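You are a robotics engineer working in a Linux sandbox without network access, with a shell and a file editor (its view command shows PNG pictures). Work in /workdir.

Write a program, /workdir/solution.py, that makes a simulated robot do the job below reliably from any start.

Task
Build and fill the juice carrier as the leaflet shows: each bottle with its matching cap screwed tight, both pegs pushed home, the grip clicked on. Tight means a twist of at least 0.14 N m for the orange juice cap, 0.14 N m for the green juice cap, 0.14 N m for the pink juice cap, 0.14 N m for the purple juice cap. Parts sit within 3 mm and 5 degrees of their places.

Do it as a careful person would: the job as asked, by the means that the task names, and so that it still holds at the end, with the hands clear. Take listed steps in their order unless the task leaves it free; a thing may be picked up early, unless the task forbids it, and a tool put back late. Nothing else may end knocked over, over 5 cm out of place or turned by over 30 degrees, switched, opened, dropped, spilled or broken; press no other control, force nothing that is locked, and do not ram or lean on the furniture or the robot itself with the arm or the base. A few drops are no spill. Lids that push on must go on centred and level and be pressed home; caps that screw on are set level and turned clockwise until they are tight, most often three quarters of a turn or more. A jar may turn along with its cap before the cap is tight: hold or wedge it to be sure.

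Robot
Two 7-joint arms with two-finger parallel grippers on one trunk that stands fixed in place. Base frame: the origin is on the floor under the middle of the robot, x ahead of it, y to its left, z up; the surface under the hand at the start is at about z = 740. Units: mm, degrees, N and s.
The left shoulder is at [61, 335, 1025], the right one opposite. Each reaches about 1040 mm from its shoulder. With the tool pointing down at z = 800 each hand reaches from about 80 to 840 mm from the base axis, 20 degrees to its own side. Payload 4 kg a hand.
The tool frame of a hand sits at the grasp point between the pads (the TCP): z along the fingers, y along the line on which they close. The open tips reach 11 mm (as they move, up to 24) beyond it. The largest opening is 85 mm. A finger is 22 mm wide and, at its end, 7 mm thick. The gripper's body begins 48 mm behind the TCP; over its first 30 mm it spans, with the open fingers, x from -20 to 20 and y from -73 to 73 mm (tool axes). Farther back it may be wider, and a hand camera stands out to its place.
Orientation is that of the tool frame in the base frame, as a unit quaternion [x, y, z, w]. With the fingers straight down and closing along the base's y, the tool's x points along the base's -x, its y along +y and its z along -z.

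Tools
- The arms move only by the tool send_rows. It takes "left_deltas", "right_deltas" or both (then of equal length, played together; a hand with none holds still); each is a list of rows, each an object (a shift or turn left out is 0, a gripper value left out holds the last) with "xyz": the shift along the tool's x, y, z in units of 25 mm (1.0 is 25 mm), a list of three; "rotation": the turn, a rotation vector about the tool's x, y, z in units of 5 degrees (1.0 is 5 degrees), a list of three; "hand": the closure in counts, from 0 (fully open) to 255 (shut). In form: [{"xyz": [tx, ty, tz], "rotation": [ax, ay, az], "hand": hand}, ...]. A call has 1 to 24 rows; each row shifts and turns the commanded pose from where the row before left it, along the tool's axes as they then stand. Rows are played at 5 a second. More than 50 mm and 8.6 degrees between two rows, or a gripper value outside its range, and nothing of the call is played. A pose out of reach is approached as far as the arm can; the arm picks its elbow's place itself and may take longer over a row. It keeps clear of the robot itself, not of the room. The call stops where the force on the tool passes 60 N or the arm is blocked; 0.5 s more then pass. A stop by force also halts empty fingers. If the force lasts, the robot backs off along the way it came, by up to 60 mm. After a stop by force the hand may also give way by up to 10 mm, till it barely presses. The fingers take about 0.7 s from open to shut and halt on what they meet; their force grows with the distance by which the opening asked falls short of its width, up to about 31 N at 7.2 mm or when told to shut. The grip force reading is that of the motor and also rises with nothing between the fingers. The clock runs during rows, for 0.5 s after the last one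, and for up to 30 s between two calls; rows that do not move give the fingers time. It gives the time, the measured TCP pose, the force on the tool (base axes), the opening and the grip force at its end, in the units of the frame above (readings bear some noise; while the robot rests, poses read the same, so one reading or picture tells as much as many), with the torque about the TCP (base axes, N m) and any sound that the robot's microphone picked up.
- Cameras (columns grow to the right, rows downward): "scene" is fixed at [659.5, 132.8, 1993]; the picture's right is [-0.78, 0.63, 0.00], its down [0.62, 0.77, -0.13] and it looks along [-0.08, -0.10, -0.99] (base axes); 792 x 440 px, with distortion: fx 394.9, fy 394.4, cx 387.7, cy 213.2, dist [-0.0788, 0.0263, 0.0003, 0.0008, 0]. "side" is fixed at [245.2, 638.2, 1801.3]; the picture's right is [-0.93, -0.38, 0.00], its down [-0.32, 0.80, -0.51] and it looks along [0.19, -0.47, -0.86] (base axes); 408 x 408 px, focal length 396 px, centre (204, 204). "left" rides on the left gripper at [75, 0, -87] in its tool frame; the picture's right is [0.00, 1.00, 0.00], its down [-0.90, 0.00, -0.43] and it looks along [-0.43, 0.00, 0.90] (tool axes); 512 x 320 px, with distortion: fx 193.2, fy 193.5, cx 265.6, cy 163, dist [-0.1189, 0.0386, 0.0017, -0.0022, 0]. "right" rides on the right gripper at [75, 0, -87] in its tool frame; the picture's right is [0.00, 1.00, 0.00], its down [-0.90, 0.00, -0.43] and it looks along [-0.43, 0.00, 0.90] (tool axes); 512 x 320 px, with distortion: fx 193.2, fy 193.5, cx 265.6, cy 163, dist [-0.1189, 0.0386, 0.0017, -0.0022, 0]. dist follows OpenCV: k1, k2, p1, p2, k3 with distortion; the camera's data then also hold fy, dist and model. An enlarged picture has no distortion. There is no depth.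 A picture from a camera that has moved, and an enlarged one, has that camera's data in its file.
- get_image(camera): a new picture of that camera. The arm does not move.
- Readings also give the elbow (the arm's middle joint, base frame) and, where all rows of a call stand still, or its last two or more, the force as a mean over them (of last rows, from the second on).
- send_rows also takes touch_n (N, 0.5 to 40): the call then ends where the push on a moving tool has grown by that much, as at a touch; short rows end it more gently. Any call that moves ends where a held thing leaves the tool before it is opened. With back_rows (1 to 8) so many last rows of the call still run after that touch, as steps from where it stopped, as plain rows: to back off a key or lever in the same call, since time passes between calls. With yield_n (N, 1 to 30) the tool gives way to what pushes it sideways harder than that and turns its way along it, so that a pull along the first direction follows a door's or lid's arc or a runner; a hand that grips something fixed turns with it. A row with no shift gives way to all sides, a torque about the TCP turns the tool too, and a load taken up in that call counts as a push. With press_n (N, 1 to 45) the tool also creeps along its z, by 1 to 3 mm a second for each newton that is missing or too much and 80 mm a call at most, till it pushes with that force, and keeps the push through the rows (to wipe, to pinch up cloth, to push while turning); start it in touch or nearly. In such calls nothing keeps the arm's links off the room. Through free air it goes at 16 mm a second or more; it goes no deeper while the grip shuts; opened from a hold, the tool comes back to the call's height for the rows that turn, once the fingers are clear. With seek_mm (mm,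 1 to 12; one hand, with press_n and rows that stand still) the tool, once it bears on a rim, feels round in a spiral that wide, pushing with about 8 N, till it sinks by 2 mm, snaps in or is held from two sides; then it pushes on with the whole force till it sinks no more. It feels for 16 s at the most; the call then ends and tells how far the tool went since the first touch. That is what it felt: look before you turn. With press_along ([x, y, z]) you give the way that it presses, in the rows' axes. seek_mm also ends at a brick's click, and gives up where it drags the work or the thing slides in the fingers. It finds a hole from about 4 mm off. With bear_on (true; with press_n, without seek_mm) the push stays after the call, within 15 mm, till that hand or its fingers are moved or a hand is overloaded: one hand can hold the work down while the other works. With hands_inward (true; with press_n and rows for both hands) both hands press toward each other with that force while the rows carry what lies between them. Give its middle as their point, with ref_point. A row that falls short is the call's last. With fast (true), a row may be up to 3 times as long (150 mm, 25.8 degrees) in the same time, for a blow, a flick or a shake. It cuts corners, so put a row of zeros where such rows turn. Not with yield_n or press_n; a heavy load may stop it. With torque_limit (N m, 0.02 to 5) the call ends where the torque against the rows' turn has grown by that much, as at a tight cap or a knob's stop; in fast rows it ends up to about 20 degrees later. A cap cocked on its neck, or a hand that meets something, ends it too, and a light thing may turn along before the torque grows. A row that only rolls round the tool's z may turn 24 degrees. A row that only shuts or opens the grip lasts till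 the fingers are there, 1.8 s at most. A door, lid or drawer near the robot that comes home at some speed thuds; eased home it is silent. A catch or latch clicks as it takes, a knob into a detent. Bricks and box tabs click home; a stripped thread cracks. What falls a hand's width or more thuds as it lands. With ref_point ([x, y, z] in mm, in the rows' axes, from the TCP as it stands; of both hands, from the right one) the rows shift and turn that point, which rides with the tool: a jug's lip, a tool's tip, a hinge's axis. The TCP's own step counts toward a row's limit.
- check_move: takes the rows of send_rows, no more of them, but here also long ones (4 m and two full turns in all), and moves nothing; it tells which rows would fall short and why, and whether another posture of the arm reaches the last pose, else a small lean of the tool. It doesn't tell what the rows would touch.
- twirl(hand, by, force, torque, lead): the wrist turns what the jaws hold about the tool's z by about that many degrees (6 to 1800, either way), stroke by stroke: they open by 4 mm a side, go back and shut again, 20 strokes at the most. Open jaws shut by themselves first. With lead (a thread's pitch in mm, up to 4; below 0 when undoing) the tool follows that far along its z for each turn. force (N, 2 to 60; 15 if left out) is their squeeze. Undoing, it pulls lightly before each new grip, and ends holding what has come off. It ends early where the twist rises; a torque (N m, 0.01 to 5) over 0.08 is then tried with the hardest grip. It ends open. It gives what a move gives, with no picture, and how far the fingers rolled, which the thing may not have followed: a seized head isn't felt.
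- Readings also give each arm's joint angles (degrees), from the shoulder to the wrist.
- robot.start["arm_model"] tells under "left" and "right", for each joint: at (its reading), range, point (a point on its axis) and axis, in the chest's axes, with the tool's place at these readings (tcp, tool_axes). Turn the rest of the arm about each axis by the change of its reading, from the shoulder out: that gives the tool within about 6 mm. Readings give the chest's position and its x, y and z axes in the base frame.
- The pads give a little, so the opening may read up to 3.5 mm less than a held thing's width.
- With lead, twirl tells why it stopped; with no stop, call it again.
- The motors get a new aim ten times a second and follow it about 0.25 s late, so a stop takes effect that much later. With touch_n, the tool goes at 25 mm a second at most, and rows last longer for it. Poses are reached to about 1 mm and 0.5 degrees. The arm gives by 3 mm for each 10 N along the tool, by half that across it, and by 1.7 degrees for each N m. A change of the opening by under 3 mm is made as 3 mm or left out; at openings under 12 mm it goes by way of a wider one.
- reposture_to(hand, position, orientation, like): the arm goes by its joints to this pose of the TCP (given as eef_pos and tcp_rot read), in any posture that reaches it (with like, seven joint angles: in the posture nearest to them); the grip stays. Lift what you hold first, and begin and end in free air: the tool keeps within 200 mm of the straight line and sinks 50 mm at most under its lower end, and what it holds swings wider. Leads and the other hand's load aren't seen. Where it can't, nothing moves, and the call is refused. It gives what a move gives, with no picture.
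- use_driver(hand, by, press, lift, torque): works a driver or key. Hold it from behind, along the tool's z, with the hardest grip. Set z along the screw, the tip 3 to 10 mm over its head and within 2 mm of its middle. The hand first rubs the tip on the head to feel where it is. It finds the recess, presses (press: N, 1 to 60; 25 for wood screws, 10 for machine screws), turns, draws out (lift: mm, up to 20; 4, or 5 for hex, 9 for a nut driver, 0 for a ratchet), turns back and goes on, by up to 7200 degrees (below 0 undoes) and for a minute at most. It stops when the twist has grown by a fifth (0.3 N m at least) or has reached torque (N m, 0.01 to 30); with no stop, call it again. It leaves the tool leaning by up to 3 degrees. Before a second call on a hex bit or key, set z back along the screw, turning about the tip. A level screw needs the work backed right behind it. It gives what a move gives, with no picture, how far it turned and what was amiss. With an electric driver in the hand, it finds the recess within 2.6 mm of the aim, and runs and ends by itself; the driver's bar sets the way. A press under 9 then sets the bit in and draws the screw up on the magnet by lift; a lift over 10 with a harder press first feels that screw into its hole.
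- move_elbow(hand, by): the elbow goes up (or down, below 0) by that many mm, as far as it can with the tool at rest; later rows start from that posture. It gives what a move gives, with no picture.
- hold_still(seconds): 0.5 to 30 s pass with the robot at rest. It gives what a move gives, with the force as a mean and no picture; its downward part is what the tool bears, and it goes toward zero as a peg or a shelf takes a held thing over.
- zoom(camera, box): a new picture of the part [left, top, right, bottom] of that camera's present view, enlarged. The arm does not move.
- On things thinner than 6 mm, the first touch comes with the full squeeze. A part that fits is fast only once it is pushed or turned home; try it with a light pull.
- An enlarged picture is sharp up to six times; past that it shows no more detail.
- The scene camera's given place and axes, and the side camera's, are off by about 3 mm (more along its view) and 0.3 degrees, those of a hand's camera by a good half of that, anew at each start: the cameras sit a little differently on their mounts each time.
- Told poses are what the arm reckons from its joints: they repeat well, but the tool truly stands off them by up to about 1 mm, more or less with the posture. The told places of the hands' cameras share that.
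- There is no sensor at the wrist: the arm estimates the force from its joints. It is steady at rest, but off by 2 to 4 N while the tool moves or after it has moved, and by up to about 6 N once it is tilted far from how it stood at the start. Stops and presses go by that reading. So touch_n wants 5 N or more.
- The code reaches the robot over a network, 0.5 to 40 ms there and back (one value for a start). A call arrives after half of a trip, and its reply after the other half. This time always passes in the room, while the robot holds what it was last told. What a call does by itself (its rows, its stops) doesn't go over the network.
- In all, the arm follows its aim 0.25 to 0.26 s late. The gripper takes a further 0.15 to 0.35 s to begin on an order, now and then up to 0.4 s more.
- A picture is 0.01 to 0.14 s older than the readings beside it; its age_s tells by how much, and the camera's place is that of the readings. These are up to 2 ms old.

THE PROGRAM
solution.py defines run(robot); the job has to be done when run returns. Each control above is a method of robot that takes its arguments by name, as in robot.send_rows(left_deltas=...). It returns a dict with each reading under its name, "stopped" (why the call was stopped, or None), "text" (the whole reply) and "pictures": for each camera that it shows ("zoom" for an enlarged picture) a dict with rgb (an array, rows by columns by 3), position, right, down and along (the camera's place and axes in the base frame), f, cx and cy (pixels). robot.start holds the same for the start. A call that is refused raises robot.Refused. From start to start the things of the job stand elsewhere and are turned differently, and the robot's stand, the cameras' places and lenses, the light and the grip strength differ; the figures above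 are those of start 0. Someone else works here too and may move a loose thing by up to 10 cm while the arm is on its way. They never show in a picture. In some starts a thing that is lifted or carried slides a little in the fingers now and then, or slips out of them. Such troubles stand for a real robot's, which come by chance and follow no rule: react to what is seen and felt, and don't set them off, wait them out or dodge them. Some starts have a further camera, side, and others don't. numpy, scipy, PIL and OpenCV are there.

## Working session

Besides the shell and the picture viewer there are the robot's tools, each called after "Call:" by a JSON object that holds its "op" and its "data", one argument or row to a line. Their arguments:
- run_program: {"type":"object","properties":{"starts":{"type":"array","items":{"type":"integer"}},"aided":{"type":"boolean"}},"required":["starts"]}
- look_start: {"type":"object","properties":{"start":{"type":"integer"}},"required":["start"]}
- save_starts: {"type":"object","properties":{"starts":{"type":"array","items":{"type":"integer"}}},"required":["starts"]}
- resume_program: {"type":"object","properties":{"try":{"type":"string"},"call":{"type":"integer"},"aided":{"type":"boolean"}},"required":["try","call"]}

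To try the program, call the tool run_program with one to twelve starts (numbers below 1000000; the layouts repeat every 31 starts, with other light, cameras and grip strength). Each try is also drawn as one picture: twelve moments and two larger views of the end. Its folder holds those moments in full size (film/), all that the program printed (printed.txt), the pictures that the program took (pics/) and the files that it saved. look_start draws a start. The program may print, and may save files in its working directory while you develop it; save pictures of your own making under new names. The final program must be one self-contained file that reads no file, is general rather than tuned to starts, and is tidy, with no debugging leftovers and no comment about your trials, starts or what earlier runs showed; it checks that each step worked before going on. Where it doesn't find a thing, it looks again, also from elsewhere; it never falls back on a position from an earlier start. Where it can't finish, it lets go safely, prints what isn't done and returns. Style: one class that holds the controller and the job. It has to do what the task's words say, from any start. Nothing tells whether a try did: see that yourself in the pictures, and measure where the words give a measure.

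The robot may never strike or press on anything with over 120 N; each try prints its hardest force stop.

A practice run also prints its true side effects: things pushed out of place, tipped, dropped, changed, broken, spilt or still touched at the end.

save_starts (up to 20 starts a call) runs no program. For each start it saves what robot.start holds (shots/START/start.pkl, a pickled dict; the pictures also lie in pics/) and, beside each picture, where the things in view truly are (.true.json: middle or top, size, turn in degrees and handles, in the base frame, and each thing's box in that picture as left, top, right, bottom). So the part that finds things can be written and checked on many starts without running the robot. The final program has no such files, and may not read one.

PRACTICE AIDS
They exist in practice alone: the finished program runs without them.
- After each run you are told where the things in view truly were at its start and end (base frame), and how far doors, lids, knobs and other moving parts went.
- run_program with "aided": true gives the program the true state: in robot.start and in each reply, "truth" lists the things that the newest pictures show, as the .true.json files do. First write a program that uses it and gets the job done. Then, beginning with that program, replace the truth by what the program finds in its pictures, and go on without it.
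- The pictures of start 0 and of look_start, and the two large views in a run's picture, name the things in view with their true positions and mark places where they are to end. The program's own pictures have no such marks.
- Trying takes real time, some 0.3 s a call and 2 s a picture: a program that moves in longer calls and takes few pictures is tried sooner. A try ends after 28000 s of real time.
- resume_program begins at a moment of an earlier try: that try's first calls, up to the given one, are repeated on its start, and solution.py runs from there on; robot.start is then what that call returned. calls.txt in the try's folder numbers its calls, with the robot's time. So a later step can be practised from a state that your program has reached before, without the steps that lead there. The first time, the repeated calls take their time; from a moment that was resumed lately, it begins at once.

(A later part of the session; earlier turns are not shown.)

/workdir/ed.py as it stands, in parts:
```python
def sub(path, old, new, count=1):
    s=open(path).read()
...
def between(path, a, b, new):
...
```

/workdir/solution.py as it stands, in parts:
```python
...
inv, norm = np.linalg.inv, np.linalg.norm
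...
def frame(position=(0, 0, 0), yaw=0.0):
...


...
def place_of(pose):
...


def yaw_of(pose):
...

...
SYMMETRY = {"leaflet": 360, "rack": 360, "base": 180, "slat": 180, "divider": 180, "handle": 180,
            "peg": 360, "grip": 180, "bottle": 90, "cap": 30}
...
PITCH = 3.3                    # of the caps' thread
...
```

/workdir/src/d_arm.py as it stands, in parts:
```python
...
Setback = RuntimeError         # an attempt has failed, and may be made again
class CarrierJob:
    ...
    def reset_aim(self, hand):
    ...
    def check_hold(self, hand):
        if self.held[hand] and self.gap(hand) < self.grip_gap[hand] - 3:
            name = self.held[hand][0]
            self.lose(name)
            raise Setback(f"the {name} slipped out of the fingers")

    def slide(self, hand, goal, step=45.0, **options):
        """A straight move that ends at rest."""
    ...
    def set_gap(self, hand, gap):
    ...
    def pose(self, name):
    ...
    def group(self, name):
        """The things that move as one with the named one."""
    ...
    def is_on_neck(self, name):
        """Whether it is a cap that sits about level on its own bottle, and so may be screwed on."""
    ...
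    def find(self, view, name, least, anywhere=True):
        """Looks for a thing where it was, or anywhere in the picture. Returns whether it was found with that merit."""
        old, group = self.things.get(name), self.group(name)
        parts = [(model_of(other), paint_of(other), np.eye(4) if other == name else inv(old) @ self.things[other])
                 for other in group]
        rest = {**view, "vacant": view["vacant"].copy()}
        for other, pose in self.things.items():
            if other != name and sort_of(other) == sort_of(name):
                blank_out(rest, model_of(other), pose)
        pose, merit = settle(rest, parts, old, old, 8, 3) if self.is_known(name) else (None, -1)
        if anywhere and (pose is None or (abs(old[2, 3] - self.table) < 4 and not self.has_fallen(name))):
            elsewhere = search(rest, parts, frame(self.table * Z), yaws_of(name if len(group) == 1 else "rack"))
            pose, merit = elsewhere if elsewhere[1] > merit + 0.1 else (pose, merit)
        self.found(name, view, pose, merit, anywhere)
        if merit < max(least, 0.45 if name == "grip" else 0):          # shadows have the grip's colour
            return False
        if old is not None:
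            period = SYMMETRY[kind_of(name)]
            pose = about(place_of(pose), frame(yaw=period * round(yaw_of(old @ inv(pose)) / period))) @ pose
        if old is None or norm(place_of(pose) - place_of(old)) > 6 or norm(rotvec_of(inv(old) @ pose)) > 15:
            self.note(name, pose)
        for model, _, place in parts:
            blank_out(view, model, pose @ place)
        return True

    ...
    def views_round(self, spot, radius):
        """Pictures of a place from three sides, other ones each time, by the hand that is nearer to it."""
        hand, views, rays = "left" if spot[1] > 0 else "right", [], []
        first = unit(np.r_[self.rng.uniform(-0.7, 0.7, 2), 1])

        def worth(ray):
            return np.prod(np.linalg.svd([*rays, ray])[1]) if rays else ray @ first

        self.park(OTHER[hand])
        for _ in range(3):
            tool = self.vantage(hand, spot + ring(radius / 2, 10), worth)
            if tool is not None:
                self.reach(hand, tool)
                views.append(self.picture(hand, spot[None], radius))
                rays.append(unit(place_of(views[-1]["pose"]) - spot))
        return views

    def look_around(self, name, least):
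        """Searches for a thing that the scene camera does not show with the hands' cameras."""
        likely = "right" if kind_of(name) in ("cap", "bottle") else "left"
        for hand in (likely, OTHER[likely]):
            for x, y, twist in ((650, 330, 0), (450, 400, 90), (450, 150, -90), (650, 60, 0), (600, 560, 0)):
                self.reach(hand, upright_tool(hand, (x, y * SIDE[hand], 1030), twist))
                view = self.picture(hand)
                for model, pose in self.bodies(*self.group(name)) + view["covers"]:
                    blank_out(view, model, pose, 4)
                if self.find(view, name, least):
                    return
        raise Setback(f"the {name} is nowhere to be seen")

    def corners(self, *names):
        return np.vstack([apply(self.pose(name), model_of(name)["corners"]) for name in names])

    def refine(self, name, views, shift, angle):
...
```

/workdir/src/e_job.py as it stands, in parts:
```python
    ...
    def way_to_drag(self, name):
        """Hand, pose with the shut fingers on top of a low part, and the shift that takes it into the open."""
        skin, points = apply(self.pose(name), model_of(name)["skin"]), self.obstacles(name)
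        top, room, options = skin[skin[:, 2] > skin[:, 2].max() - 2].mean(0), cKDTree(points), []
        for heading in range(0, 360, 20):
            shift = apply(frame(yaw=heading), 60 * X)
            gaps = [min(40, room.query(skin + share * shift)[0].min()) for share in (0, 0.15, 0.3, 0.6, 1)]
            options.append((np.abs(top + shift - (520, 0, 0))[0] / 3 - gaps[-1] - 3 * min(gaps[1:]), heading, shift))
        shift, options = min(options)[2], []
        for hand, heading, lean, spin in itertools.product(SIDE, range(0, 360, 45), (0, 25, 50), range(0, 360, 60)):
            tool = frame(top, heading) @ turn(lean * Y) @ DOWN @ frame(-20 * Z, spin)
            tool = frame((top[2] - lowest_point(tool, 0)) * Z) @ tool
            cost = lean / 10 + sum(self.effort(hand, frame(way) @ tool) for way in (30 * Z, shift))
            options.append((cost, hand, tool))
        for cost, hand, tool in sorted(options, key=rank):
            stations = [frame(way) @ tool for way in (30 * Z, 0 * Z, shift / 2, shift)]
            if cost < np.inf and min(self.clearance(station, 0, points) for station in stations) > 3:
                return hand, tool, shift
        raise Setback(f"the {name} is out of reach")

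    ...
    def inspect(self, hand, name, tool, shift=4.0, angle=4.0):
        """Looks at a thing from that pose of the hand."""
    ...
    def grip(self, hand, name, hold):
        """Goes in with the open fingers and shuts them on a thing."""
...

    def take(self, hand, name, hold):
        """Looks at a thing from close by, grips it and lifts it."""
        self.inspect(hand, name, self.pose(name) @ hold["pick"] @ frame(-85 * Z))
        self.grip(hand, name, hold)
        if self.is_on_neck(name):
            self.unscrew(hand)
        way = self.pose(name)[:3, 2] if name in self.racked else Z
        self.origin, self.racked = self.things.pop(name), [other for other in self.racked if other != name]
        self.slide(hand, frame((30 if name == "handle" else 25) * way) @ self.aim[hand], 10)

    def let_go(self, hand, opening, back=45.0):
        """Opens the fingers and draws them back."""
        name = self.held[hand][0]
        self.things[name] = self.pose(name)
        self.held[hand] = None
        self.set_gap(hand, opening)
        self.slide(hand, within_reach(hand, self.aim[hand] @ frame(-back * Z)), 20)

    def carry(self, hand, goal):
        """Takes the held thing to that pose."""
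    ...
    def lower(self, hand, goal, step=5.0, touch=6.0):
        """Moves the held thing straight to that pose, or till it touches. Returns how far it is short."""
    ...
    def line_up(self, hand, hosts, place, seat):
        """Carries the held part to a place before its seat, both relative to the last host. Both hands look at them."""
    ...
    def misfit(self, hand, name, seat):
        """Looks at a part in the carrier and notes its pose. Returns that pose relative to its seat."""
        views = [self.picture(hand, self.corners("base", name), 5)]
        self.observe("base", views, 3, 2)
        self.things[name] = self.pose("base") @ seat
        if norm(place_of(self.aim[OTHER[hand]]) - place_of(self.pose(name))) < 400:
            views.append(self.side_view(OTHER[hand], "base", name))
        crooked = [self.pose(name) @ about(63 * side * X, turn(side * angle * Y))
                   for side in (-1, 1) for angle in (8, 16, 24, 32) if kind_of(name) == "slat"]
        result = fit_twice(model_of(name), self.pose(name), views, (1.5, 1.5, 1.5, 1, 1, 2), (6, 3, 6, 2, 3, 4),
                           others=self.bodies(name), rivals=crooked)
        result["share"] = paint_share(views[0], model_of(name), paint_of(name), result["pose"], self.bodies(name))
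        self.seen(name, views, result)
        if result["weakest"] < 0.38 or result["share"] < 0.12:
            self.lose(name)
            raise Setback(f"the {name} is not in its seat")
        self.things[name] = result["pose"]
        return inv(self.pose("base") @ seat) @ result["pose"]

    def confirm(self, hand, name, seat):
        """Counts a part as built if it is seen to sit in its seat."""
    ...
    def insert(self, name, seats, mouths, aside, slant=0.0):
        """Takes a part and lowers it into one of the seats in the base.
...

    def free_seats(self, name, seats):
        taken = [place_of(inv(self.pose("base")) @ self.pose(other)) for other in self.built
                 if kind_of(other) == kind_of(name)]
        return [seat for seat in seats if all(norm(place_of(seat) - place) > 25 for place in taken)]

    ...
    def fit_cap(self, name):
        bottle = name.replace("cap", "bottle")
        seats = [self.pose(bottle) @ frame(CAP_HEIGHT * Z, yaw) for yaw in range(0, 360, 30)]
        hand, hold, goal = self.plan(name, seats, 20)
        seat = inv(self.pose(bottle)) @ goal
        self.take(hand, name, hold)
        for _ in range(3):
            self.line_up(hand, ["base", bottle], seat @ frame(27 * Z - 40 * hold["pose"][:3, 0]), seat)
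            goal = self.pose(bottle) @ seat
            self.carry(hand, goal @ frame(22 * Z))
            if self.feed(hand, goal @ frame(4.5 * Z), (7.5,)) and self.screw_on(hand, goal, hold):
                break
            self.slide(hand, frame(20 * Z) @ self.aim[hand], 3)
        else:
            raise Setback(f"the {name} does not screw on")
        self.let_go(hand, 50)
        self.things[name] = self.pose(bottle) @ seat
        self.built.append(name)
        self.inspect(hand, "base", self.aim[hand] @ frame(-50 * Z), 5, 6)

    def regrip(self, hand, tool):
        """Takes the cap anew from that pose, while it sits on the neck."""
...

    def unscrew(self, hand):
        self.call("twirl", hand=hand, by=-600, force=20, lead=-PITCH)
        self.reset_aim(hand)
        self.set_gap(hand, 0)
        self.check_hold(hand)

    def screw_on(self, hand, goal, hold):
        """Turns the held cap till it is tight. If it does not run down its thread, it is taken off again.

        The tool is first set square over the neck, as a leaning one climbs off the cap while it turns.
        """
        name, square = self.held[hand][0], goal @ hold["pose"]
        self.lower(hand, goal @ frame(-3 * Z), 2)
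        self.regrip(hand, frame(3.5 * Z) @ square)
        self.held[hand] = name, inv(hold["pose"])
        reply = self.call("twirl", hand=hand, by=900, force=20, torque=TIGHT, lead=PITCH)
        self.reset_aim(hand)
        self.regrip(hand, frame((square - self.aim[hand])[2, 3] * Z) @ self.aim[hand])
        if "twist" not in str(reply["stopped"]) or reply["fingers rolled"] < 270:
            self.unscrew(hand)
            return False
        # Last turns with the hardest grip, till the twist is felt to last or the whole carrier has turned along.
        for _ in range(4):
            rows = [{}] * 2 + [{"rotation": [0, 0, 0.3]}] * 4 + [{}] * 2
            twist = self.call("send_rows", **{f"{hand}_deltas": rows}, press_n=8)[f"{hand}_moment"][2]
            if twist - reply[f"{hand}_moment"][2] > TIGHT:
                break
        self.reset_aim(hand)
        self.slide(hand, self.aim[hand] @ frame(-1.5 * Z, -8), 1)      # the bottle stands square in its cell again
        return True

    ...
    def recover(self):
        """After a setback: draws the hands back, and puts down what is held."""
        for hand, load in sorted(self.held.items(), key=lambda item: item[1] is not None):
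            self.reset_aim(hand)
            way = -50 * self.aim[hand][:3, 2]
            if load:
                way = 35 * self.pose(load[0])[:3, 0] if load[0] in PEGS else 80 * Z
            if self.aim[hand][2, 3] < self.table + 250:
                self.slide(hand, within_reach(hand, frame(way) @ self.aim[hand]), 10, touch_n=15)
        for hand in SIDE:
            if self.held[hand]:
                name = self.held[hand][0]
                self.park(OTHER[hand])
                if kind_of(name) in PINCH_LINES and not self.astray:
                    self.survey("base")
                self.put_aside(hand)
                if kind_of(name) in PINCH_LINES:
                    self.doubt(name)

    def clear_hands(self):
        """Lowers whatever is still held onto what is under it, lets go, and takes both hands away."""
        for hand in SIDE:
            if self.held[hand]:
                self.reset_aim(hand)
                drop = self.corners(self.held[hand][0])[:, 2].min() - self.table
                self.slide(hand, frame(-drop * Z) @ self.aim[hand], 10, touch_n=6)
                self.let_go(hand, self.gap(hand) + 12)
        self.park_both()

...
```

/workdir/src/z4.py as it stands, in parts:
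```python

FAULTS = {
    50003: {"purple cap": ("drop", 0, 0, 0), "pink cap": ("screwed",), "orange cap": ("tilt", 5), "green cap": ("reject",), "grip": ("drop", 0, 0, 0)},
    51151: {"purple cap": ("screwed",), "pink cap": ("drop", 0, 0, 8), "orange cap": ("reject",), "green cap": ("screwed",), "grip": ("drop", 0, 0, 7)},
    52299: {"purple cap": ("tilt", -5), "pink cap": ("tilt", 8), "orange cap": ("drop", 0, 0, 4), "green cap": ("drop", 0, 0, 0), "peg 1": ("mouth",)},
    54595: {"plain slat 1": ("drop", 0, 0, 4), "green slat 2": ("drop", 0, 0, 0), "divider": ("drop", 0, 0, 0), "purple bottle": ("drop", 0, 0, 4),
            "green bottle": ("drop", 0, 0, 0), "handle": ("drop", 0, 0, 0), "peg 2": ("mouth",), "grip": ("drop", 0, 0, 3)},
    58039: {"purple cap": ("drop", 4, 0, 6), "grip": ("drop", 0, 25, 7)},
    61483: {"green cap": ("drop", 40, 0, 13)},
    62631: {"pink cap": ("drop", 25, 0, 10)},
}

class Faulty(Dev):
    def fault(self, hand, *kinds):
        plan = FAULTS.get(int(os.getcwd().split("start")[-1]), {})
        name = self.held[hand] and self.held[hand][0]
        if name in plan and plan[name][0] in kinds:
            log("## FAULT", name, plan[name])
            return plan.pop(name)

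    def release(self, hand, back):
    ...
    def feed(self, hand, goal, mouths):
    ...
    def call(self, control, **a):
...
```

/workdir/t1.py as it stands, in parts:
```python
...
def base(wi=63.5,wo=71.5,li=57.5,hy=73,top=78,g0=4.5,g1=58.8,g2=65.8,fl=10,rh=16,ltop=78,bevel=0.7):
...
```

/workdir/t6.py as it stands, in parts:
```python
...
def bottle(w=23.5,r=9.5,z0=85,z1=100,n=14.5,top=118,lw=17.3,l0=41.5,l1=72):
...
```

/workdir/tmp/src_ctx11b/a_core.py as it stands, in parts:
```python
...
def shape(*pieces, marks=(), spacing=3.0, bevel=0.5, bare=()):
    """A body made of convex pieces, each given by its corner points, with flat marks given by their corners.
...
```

```bash
cd /workdir
for s in 50003 51151 52299; do echo "--- $s"; grep -E "FAULT|twirl|drift|HUNT|^!!" runs/055_start$s/log.txt | cut -c1-150 | sed 's/the twist at the wrist rose to the torque asked for/TORQUE/' | head -22; done; echo; grep -E "twirl|drift" runs/055_start71815/log.txt | cut -c1-150| sed 's/the twist at the wrist rose to the torque asked for/TORQUE/'
```

```text
--- 50003
## FAULT purple cap ('drop', 0, 0, 0)
!! purple cap RuntimeError('the purple cap slipped out of the fingers')
  f100 HUNT purple cap at [464.  39. 869.] views 3: sup 0.76/215 col 0.95 mid [464.4  39.4 869.9] up [0.   0.02 1.  ] cpu 52
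   [412] twirl -600 it has come off its thread and is still held -261.0 [0.0, 0.21, 0.09]
      from [464.1  39.7 888.1] drift [ 1.  -0.9  7.5] gap 36.8
!! purple cap RuntimeError('the base is not where it was')
  f106 HUNT purple cap at [521. 499. 760.] views 3: sup 0.74/392 col 0.98 mid [524.5 502.4 746.6] up [ 0.02 -0.   -1.  ] cpu 62
   [499] twirl 900 TORQUE 429.0 [0.01, 0.35, 0.19]
      from [553.8  61.2 886.6] drift [ 0.4  0.9 -5.5] gap 54.8
   [540] twirl 900 TORQUE 436.0 [-0.34, -0.07, 0.24]
      from [522.    8.4 886.1] drift [-2.3  0.2 -4.5] gap 54.8
## FAULT pink cap ('screwed',)
!! pink cap RuntimeError('the pink cap slipped out of the fingers')
  f124 HUNT pink cap at [520.   9. 869.] views 3: sup 0.62/246 col 0.96 mid [519.9   8.  864.8] up [0.02 0.03 1.  ] cpu 80
   [572] twirl -600 it has come off its thread and is still held -600.0 [-0.14, 0.31, 0.01]
      from [519.1   8.2 883.6] drift [-0.8  0.9 12.5] gap 36.4
   [592] twirl 900 TORQUE 422.0 [-0.11, 0.42, 0.17]
      from [520.2  10.2 885.8] drift [-1.8 -1.5 -4.8] gap 54.4
## FAULT orange cap ('tilt', 5)
   [629] twirl 900 TORQUE 429.0 [-0.49, -0.02, 0.04]
      from [506.   98.1 886.2] drift [-1.   1.4 -4.5] gap 54.4
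   [673] twirl 900 TORQUE 438.0 [-0.34, -0.03, 0.1]
--- 51151
   [360] twirl 900 TORQUE 438.0 [0.02, 0.02, -0.18]
      from [415.6 -61.3 887.7] drift [-0.1  0.6 -4.1] gap 54.7
## FAULT purple cap ('screwed',)
!! purple cap RuntimeError('the purple cap slipped out of the fingers')
  f097 HUNT purple cap at [415. -60. 870.] views 3: sup 0.30/201 col 0.76 mid [413.6 -59.4 865.1] up [0.65 0.14 0.74] cpu 46
  f098 HUNT purple cap at [411. -50. 760.] views 3: None cpu 53
  f099 HUNT purple cap at [415. -60. 780.] views 3: sup 0.39/54 col 0.62 mid [416.4 -56.3 868.3] up [-0.92 -0.08  0.38] cpu 61
!! purple cap RuntimeError('the purple cap is nowhere to be seen')
  f101 HUNT purple cap at [415. -60. 870.] views 3: sup 0.62/240 col 0.95 mid [416.3 -61.5 864.7] up [-0.   -0.01  1.  ] cpu 68
   [435] twirl -600 it has come off its thread and is still held -541.0 [0.34, 0.2, -0.06]
      from [415.7 -60.3 882.9] drift [-2.8  0.6 10. ] gap 36.8
   [457] twirl 900 TORQUE 449.0 [0.24, -0.13, 0.07]
      from [415.3 -61.1 887.3] drift [-0.1  0.7 -3.4] gap 54.5
## FAULT pink cap ('drop', 0, 0, 8)
!! pink cap RuntimeError('the pink cap slipped out of the fingers')
  f119 HUNT pink cap at [410.   2. 870.] views 3: sup 0.57/245 col 0.97 mid [408.3   3.  870.2] up [-0.   -0.01  1.  ] cpu 81
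   [519] twirl -600 it has come off its thread and is still held -191.0 [0.14, 0.01, -0.27]
      from [408.9   3.1 888.5] drift [ 1.4 -1.7  6.3] gap 36.8
!! pink cap RuntimeError('the base is not where it was')
  f125 HUNT pink cap at [ 553. -447.  760.] views 3: sup 0.71/247 col 0.97 mid [ 555.3 -451.3  747.2] up [ 0.02 -0.02  1.  ] cpu 90
   [580] twirl 900 TORQUE 458.0 [0.09, 0.06, -0.25]
      from [411.1   2.4 886.3] drift [-1.  2. -4.] gap 54.7
--- 52299
## FAULT purple cap ('tilt', -5)
   [367] twirl 900 TORQUE 435.0 [0.27, -0.04, -0.12]
      from [375.3 -38.3 886.4] drift [ 0.4  0.2 -4.9] gap 54.5
## FAULT pink cap ('tilt', 8)
   [409] twirl 900 TORQUE 412.0 [0.13, 0.17, 0.03]
      from [364.8  25.4 886. ] drift [-1.9 -0.9 -4.6] gap 54.5
## FAULT orange cap ('drop', 0, 0, 4)
!! orange cap RuntimeError('the orange cap slipped out of the fingers')
  f111 HUNT orange cap at [438. -30. 869.] views 3: None cpu 53
  f112 HUNT orange cap at [404. -45. 760.] views 3: None cpu 62
  f113 HUNT orange cap at [438. -30. 780.] views 3: sup 0.47/119 col 0.79 mid [439.6 -30.  868.7] up [-0.04  0.02  1.  ] cpu 72
!! orange cap RuntimeError('the orange cap is nowhere to be seen')
  f115 HUNT orange cap at [438. -30. 869.] views 3: sup 0.65/214 col 0.92 mid [438.6 -30.  869.7] up [ 0.01 -0.01  1.  ] cpu 78
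   [521] twirl -600 it has come off its thread and is still held -281.0 [0.2, -0.16, 0.03]
      from [438.5 -30.5 888.1] drift [-0.5 -1.2  6.8] gap 36.5
!! orange cap RuntimeError('the base is not where it was')
  f121 HUNT orange cap at [457. 449. 760.] views 3: sup 0.74/247 col 0.98 mid [455.3 451.  746.6] up [-0.02 -0.    1.  ] cpu 89
!! orange cap RuntimeError('the orange cap does not screw on')
  f138 HUNT orange cap at [455. 449. 760.] views 3: sup 0.83/246 col 0.94 mid [454.6 450.  746.1] up [ 0.   -0.01  1.  ] cpu 102
!! orange cap RuntimeError('the orange cap does not screw on')
  f155 HUNT orange cap at [455. 448. 760.] views 3: sup 0.82/247 col 0.96 mid [454.6 449.8 746.2] up [-0.02  0.    1.  ] cpu 114
!! orange cap RuntimeError('the orange cap does not screw on')

   [378] twirl 900 TORQUE 441.0 [-0.11, -0.31, 0.14]
      from [415.6 -36.9 886. ] drift [-0.6 -0.6 -4.9] gap 54.7
   [423] twirl 900 TORQUE 441.0 [-0.19, -0.16, 0.1]
      from [401.2  25.8 885.3] drift [-0.4 -0.4 -5. ] gap 54.1
   [485] twirl 900 TORQUE 441.0 [0.09, -0.05, -0.19]
      from [478.  -24.4 885.7] drift [ 0.4 -0.1 -4.6] gap 54.7
   [528] twirl 900 TORQUE 437.0 [-0.06, -0.26, -0.11]
      from [468.2  37.9 885.8] drift [ 2.   0.2 -4.8] gap 54.4
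```

```bash
cd /workdir && grep -A12 "\[412\] twirl" runs/055_start50003/log.txt | cut -c1-170; sed -n '/^408 /,/^420 /p' runs/055_start50003/calls.txt | awk '{printf "%s %s %s | ", $1,$2,$4}'; echo; ls runs/055_start50003 | grep -E "^f(099|10[0-6]).*jpg" | tr '\n' ' '; python3 - <<'EOF'
import glob,cv2,numpy as np
ims=[]
for run,ns in (('50003',(101,102)),('51151',(120,121)),('52299',(116,117))):
    for n in ns:
        f=glob.glob(f'/workdir/runs/055_start{run}/f{n}_*.jpg')[0]; im=cv2.imread(f); s=min(330/im.shape[1],210/im.shape[0]); im=cv2.resize(im,None,fx=s,fy=s,interpolation=cv2.INTER_AREA)
        o=np.zeros((210,330,3),np.uint8); o[:im.shape[0],:im.shape[1]]=im[:210,:330]; ims.append(o)
cv2.imwrite('/workdir/tmp/hp.png',np.vstack([np.hstack(ims[0::2]),np.hstack(ims[1::2])]))
EOF
```

```text
   [412] twirl -600 it has come off its thread and is still held -261.0 [0.0, 0.21, 0.09]
      from [464.1  39.7 888.1] drift [ 1.  -0.9  7.5] gap 36.8
   [413] shut left 36.8 [1.5 0.6 0.3]
   [415] None ['left hand out of reach, approached as far as the arm can: row 6 (row 6: joint 6, 7 at its end (1 is at the shoulder); short by 1.0 mm and 5.0 degrees)'] [
   [416] None ['left hand out of reach, approached as far as the arm can: row 1 (row 1: joint 6, 7 at its end (1 is at the shoulder); short by 22.0 mm and 0.0 degrees)'] 
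   [417] reposture left [37. 26.  0. 56.  0. 98. 15.] [36.2, 25.7, 0.6, 55.8, -0.2, 98.5, 15.9] None []
  f102 line_up1 base: sup 0.09/190 col 0.26 at [440.4   0.  739.3] -76.7 d [ 0.4 -0.6 -0. ] [-0.  -0.  -1.5]
!! purple cap RuntimeError('the base is not where it was')
== drawing back call 422 clock 811.6 real 644 cpu 53
  f103 top(8): lel 0.52 bab -0.04 rar 0.58 pic 0.98 orc 0.68 grc 0.96 pe1 0.96 pe2 0.93 grg 0.91 ?lel 0.52 ?bab 0.70 AT [508, 49, 740] 61 d82
  f104 check_load1 purple cap: sup 0.27/62 col -1.00 at [556.2 459.5 774.3] 0.5 d [-8.9  0.  -8.6] [ 0.   2.2 -0. ]
   [439] stopped in row 6 (left hand): TOUCH; the commanded pose now lies on the row's line, as far [] 
   [439] lower short 2.0 [0.4 0.4 2.3]
408 759.5 zoom | 409 760.5 send_rows | 410 762.8 send_rows | 411 764.8 send_rows | 412 784.4 twirl | 413 785.1 send_rows | 414 786.4 send_rows | 415 788.5 send_rows | 416 789.2 send_rows | 417 799.5 reposture_to | 418 803.6 send_rows | 419 809.4 send_rows | 420 810.7 send_rows | 
f099_top.jpg f100_hunt_purple_cap.jpg f101_purple_cap.jpg f102_base.jpg f103_top.jpg f104_purple_cap.jpg f105_top.jpg f106_hunt_purple_cap.jpg 
```

View /workdir/tmp/hp.png

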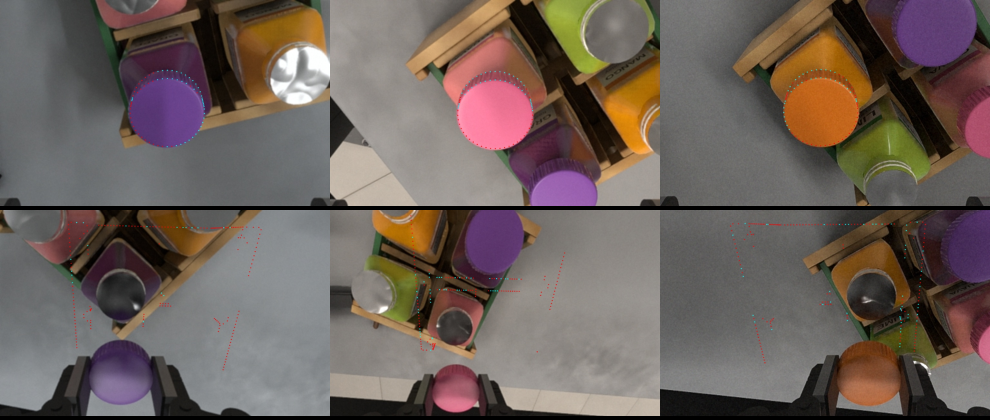

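```bash
cd /workdir
cat > tmp/e1.py <<'EOF'
import sys; sys.path.insert(0,'/workdir')
from ed import sub, between
B,D,E='/workdir/src/b_find.py','/workdir/src/d_arm.py','/workdir/src/e_job.py'
sub(D,'''        if old is not None:
            period = SYMMETRY''','''        if old is not None and "bottle" not in map(kind_of, group[1:]):
            period = SYMMETRY''')
between(E,'    def take(self, hand, name, hold):','    def let_go(','''    def take(self, hand, name, hold):
        """Looks at a thing from close by, grips it and lifts it. A cap stays on its bottle."""
        self.inspect(hand, name, self.pose(name) @ hold["pick"] @ frame(-85 * Z))
        self.grip(hand, name, hold)
        way = self.pose(name)[:3, 2] if name in self.racked else Z
        self.origin, self.racked = self.things.pop(name), [other for other in self.racked if other != name]
        if not self.is_on_neck(name):
            self.slide(hand, frame((30 if name == "handle" else 25) * way) @ self.aim[hand], 10)

''')
sub(E,'''            options.append((np.abs(top + shift - (520, 0, 0))[0] / 3 - gaps[-1] - 3 * min(gaps[1:]), heading, shift))
''','''            cost = abs((top + shift)[0] - 520) / 3 + max(0, abs((top + shift)[1]) - 450)
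            options.append((cost - gaps[-1] - 3 * min(gaps[1:]), heading, shift))
''')
between(E,'''        for _ in range(3):
            self.line_up(hand, ["base"], frame(aside * outward) @ above, seat)''','    def free_seats(','''        for _ in range(3):
            self.line_up(hand, ["base"], frame(aside * outward) @ above, seat)
            if self.put_in(hand, above, chute, mouths):
                break
            self.slide(hand, self.pose("base") @ above @ inv(self.held[hand][1]), 15)
        else:
            raise Setback(f"the {name} does not go in")
        if slant and self.held[hand]:
            self.slide(hand, self.aim[hand] @ self.held[hand][1] @ inv(chute) @ seat @ inv(self.held[hand][1]), 3)
        self.let_go(hand, hold["width"] + 8, 70)
        self.confirm(hand, name, seat)

    def put_in(self, hand, above, chute, mouths):
        """Lowers the held part into the base. Returns whether it went down, in the fingers or out of them."""
        try:
            self.carry(hand, self.pose("base") @ above)
            return self.feed(hand, self.pose("base") @ chute, mouths)
        except Setback as trouble:
            if self.held[hand]:
                raise
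            print(f"over the carrier: {trouble}")
            return True

''')
sub(E,'''        name = self.held[hand][0]
        self.things[name] = self.pose(name)
        self.held[hand] = None
        self.set_gap(hand, opening)
''','''        if self.held[hand]:
            name = self.held[hand][0]
            self.things[name], self.held[hand] = self.pose(name), None
        self.set_gap(hand, opening)
''')
sub(E,'''        self.things[name] = result["pose"]
        return inv(self.pose("base") @ seat)''','''        self.things[name] = result["pose"]
        self.astray.pop(name, None)
        return inv(self.pose("base") @ seat)''')
between(E,'''        for _ in range(3):
            self.line_up(hand, ["base", bottle]''','''            self.slide(hand, frame(20 * Z)''','''        for _ in range(3):
            on_neck = self.is_on_neck(name)
            if not on_neck:
                self.line_up(hand, ["base", bottle], seat @ frame(27 * Z - 40 * hold["pose"][:3, 0]), seat)
                goal = self.pose(bottle) @ seat
                self.carry(hand, goal @ frame(22 * Z))
                on_neck = self.feed(hand, goal @ frame(4.5 * Z), (7.5,))
            if on_neck and self.screw_on(hand, hold, goal[2, 3]):
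                break
''')
between(E,'    def unscrew(self, hand):','        self.regrip(hand, frame(3.5 * Z) @ square)','''    def screw_on(self, hand, hold, height):
        """Turns the held cap till it is tight at that height. If it does not run down, it is taken off again.

        The tool is first set square over the neck, as a leaning one climbs off the cap while it turns.
        """
        name = self.held[hand][0]
        goal = frame((*place_of(self.pose(name))[:2], height), yaw_of(self.pose(name)))
        square = goal @ hold["pose"]
        self.lower(hand, goal @ frame(-3 * Z), 2)
''')
sub(E,'''            self.unscrew(hand)
            return False
''','''            self.call("twirl", hand=hand, by=-600, force=20, lead=-PITCH)
            self.reset_aim(hand)
            self.set_gap(hand, 0)
            return False
''')
sub(E,'''        """Lowers whatever is still held onto what is under it, lets go, and takes both hands away."""''',
 '''        """Lowers whatever is still held onto the table or what stands on it, lets go, and takes both hands away."""''')
sub(E,'''                drop = self.corners(self.held[hand][0])[:, 2].min() - self.table
                self.slide(hand, frame(-drop * Z) @ self.aim[hand], 10, touch_n=6)
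''','''                corners = self.corners(self.held[hand][0])
                inward = corners.mean(0)[:2].clip((400, -520), (900, 520)) - corners.mean(0)[:2]
                for way in ((*inward, 0), (self.table - corners[:, 2].min()) * Z):
                    self.slide(hand, frame(way) @ self.aim[hand], 10, touch_n=6)
''')
EOF
python3 tmp/e1.py && ./final.sh && sed -n '/def fit_cap/,/def fit_handle/p' solution.py && python3 - <<'EOF'
import re
p='/workdir/src/z4.py'; s=open(p).read()
i=s.index('FAULTS = {'); j=s.index('class Faulty')
s=s[:i]+'''FAULTS = {
    50003: {"purple cap": ("drop", 0, 0, 0), "pink cap": ("screwed",), "green cap": ("reject",), "grip": ("drop", 0, 0, 0)},
    51151: {"pink cap": ("drop", 0, 0, 8), "orange cap": ("reject",), "green cap": ("screwed",), "grip": ("drop", 0, 0, 7)},
    52299: {"plain slat 2": ("drop", 0, 0, 0), "orange bottle": ("drop", 0, 0, 0), "orange cap": ("drop", 0, 0, 4), "peg 1": ("mouth",)},
    54595: {"plain slat 1": ("drop", 0, 0, 4), "green slat 2": ("drop", 0, 0, 0), "divider": ("drop", 0, 0, 0), "purple bottle": ("drop", 0, 0, 4),
            "green bottle": ("drop", 0, 0, 0), "peg 2": ("mouth",), "grip": ("drop", 0, 0, 3)},
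}

'''+s[j:]
open(p,'w').write(s)
EOF
./build.sh dev.py z4.py
```

```text
ok 2227
    def fit_cap(self, name):
        bottle = name.replace("cap", "bottle")
        seats = [self.pose(bottle) @ frame(CAP_HEIGHT * Z, yaw) for yaw in range(0, 360, 30)]
        hand, hold, goal = self.plan(name, seats, 20)
        seat = inv(self.pose(bottle)) @ goal
        self.take(hand, name, hold)
        for _ in range(3):
            on_neck = self.is_on_neck(name)
            if not on_neck:
                self.line_up(hand, ["base", bottle], seat @ frame(27 * Z - 40 * hold["pose"][:3, 0]), seat)
                goal = self.pose(bottle) @ seat
                self.carry(hand, goal @ frame(22 * Z))
                on_neck = self.feed(hand, goal @ frame(4.5 * Z), (7.5,))
            if on_neck and self.screw_on(hand, hold, goal[2, 3]):
                break
            self.slide(hand, frame(20 * Z) @ self.aim[hand], 3)
        else:
            raise Setback(f"the {name} does not screw on")
        self.let_go(hand, 50)
        self.things[name] = self.pose(bottle) @ seat
        self.built.append(name)
        self.inspect(hand, "base", self.aim[hand] @ frame(-50 * Z), 5, 6)

    def regrip(self, hand, tool):
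        """Takes the cap anew from that pose, while it sits on the neck."""
        self.set_gap(hand, 50)
        self.slide(hand, tool, 3, touch_n=8)
        self.set_gap(hand, 0)
        self.check_hold(hand)

    def screw_on(self, hand, hold, height):
        """Turns the held cap till it is tight at that height. If it does not run down, it is taken off again.

        The tool is first set square over the neck, as a leaning one climbs off the cap while it turns.
        """
        name = self.held[hand][0]
        goal = frame((*place_of(self.pose(name))[:2], height), yaw_of(self.pose(name)))
        square = goal @ hold["pose"]
        self.lower(hand, goal @ frame(-3 * Z), 2)
        self.regrip(hand, frame(3.5 * Z) @ square)
        self.held[hand] = name, inv(hold["pose"])
        reply = self.call("twirl", hand=hand, by=900, force=20, torque=TIGHT, lead=PITCH)
        self.reset_aim(hand)
        self.regrip(hand, frame((square - self.aim[hand])[2, 3] * Z) @ self.aim[hand])
        if "twist" not in str(reply["stopped"]) or reply["fingers rolled"] < 270:
            self.call("twirl", hand=hand, by=-600, force=20, lead=-PITCH)
            self.reset_aim(hand)
            self.set_gap(hand, 0)
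            return False
        # Last turns with the hardest grip, till the twist is felt to last or the whole carrier has turned along.
        for _ in range(4):
            rows = [{}] * 2 + [{"rotation": [0, 0, 0.3]}] * 4 + [{}] * 2
            twist = self.call("send_rows", **{f"{hand}_deltas": rows}, press_n=8)[f"{hand}_moment"][2]
            if twist - reply[f"{hand}_moment"][2] > TIGHT:
                break
        self.reset_aim(hand)
        self.slide(hand, self.aim[hand] @ frame(-1.5 * Z, -8), 1)      # the bottle stands square in its cell again
        return True

    def fit_handle(self, name):
ok 0.5
```

```bash
cd /workdir && ls && cat final.sh build.sh && cat src/z4.py 2>/dev/null || cat z4.py; wc -l solution.py src/*
```

```text
build.sh
caps.sh
dg.sh
dry.py
dry2.py
dry3.py
dry4.py
dry5.py
dv.py
ed.py
explib.py
final.sh
geo.py
hp.py
hunts.py
lg.sh
lint.py
mem.py
mon.sh
mos.py
near.py
pics
runs
sheet.py
shots
solution.py
src
start0
t1.py
t10.py
t11.py
t12.py
t13.py
t14.py
t15.py
t16.py
t17.py
t18.py
t19.py
t2.py
t20.py
t21.py
t22.py
t23.py
t24.py
t3.py
t4.py
t5.py
t6.py
t7.py
t8.py
t9.py
tmp
verify.py
vis.py
#!/bin/bash
# final.sh: joins the sources into the finished solution.py
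cd /workdir/src && { cat a_core.py b_find.py c_parts.py d_arm.py e_job.py | grep -vE '^\s*self\.(seen|found|hunted)\('; printf '\n\ndef run(robot):\n    CarrierJob(robot).run()\n'; } > ../solution.py && cd .. && python3 lint.py
#!/bin/bash
# build.sh [tail files]: joins the sources into solution.py
cd /workdir/src && cat a_core.py $(ls b_*.py 2>/dev/null) c_parts.py d_arm.py e_job.py "$@" > ../solution.py && cd .. && python3 -c "
import time; t=time.time(); import solution; print('ok', round(time.time()-t,1))"


FAULTS = {
    50003: {"purple cap": ("drop", 0, 0, 0), "pink cap": ("screwed",), "green cap": ("reject",), "grip": ("drop", 0, 0, 0)},
    51151: {"pink cap": ("drop", 0, 0, 8), "orange cap": ("reject",), "green cap": ("screwed",), "grip": ("drop", 0, 0, 7)},
    52299: {"plain slat 2": ("drop", 0, 0, 0), "orange bottle": ("drop", 0, 0, 0), "orange cap": ("drop", 0, 0, 4), "peg 1": ("mouth",)},
    54595: {"plain slat 1": ("drop", 0, 0, 4), "green slat 2": ("drop", 0, 0, 0), "divider": ("drop", 0, 0, 0), "purple bottle": ("drop", 0, 0, 4),
            "green bottle": ("drop", 0, 0, 0), "peg 2": ("mouth",), "grip": ("drop", 0, 0, 3)},
}

class Faulty(Dev):
    def fault(self, hand, *kinds):
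        plan = FAULTS.get(int(os.getcwd().split("start")[-1]), {})
        name = self.held[hand] and self.held[hand][0]
        if name in plan and plan[name][0] in kinds:
            log("## FAULT", name, plan[name])
            return plan.pop(name)

    def release(self, hand, back):
        self.set_gap(hand, self.gap(hand) + 12)
        self.slide(hand, self.aim[hand] @ frame(-back * Z), 10)
        self.set_gap(hand, 0)
        self.check_hold(hand)

    def ease_in(self, hand, start, depth, radius):
        fault = self.fault(hand, "drop")
        if fault:
            tool = frame(fault[3] * Z) @ start @ inv(self.held[hand][1]) @ frame((-fault[1], fault[2], 0))
            self.slide(hand, tool, 10)
            self.release(hand, 22)
        return super().ease_in(hand, start, depth, radius)

    def feed(self, hand, goal, mouths):
        fault = self.fault(hand, "tilt")
        if fault:
            name, held = self.held[hand]
            self.held[hand] = name, about(apply(held, 7 * Z), turn(fault[1] * Y)) @ held
        return super().feed(hand, goal, mouths)

    def squeeze(self, hand, home):
        if self.fault(hand, "mouth"): self.release(hand, 30)
        return super().squeeze(hand, home)

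    def call(self, control, **a):
        before = self.tool(a["hand"]) if control == "twirl" else None
        r = super().call(control, **a)
        if control == "twirl":
            log("      from", place_of(before).round(1), "drift", place_of(self.tool(a["hand"]) - before).round(1), "gap", self.gap(a["hand"]))
        if control == "twirl" and a["by"] > 0:
            fault = self.fault(a["hand"], "screwed", "reject")
            if fault == ("reject",): r = {**r, "fingers rolled": 100}
            elif fault:
                self.reset_aim(a["hand"]); self.set_gap(a["hand"], 45); self.release(a["hand"], 18)
        return r


def run(robot):
    Faulty(robot).run()
  2462 solution.py
   366 src/a_core.py
   255 src/b_find.py
   198 src/c_parts.py
   643 src/d_arm.py
   175 src/dev.py
   767 src/e_job.py
    66 src/x.py
    36 src/x_dropper.txt
     5 src/y.py
    25 src/z.py
    33 src/z2.py
    29 src/z3.py
    58 src/z4.py
  5118 total
```

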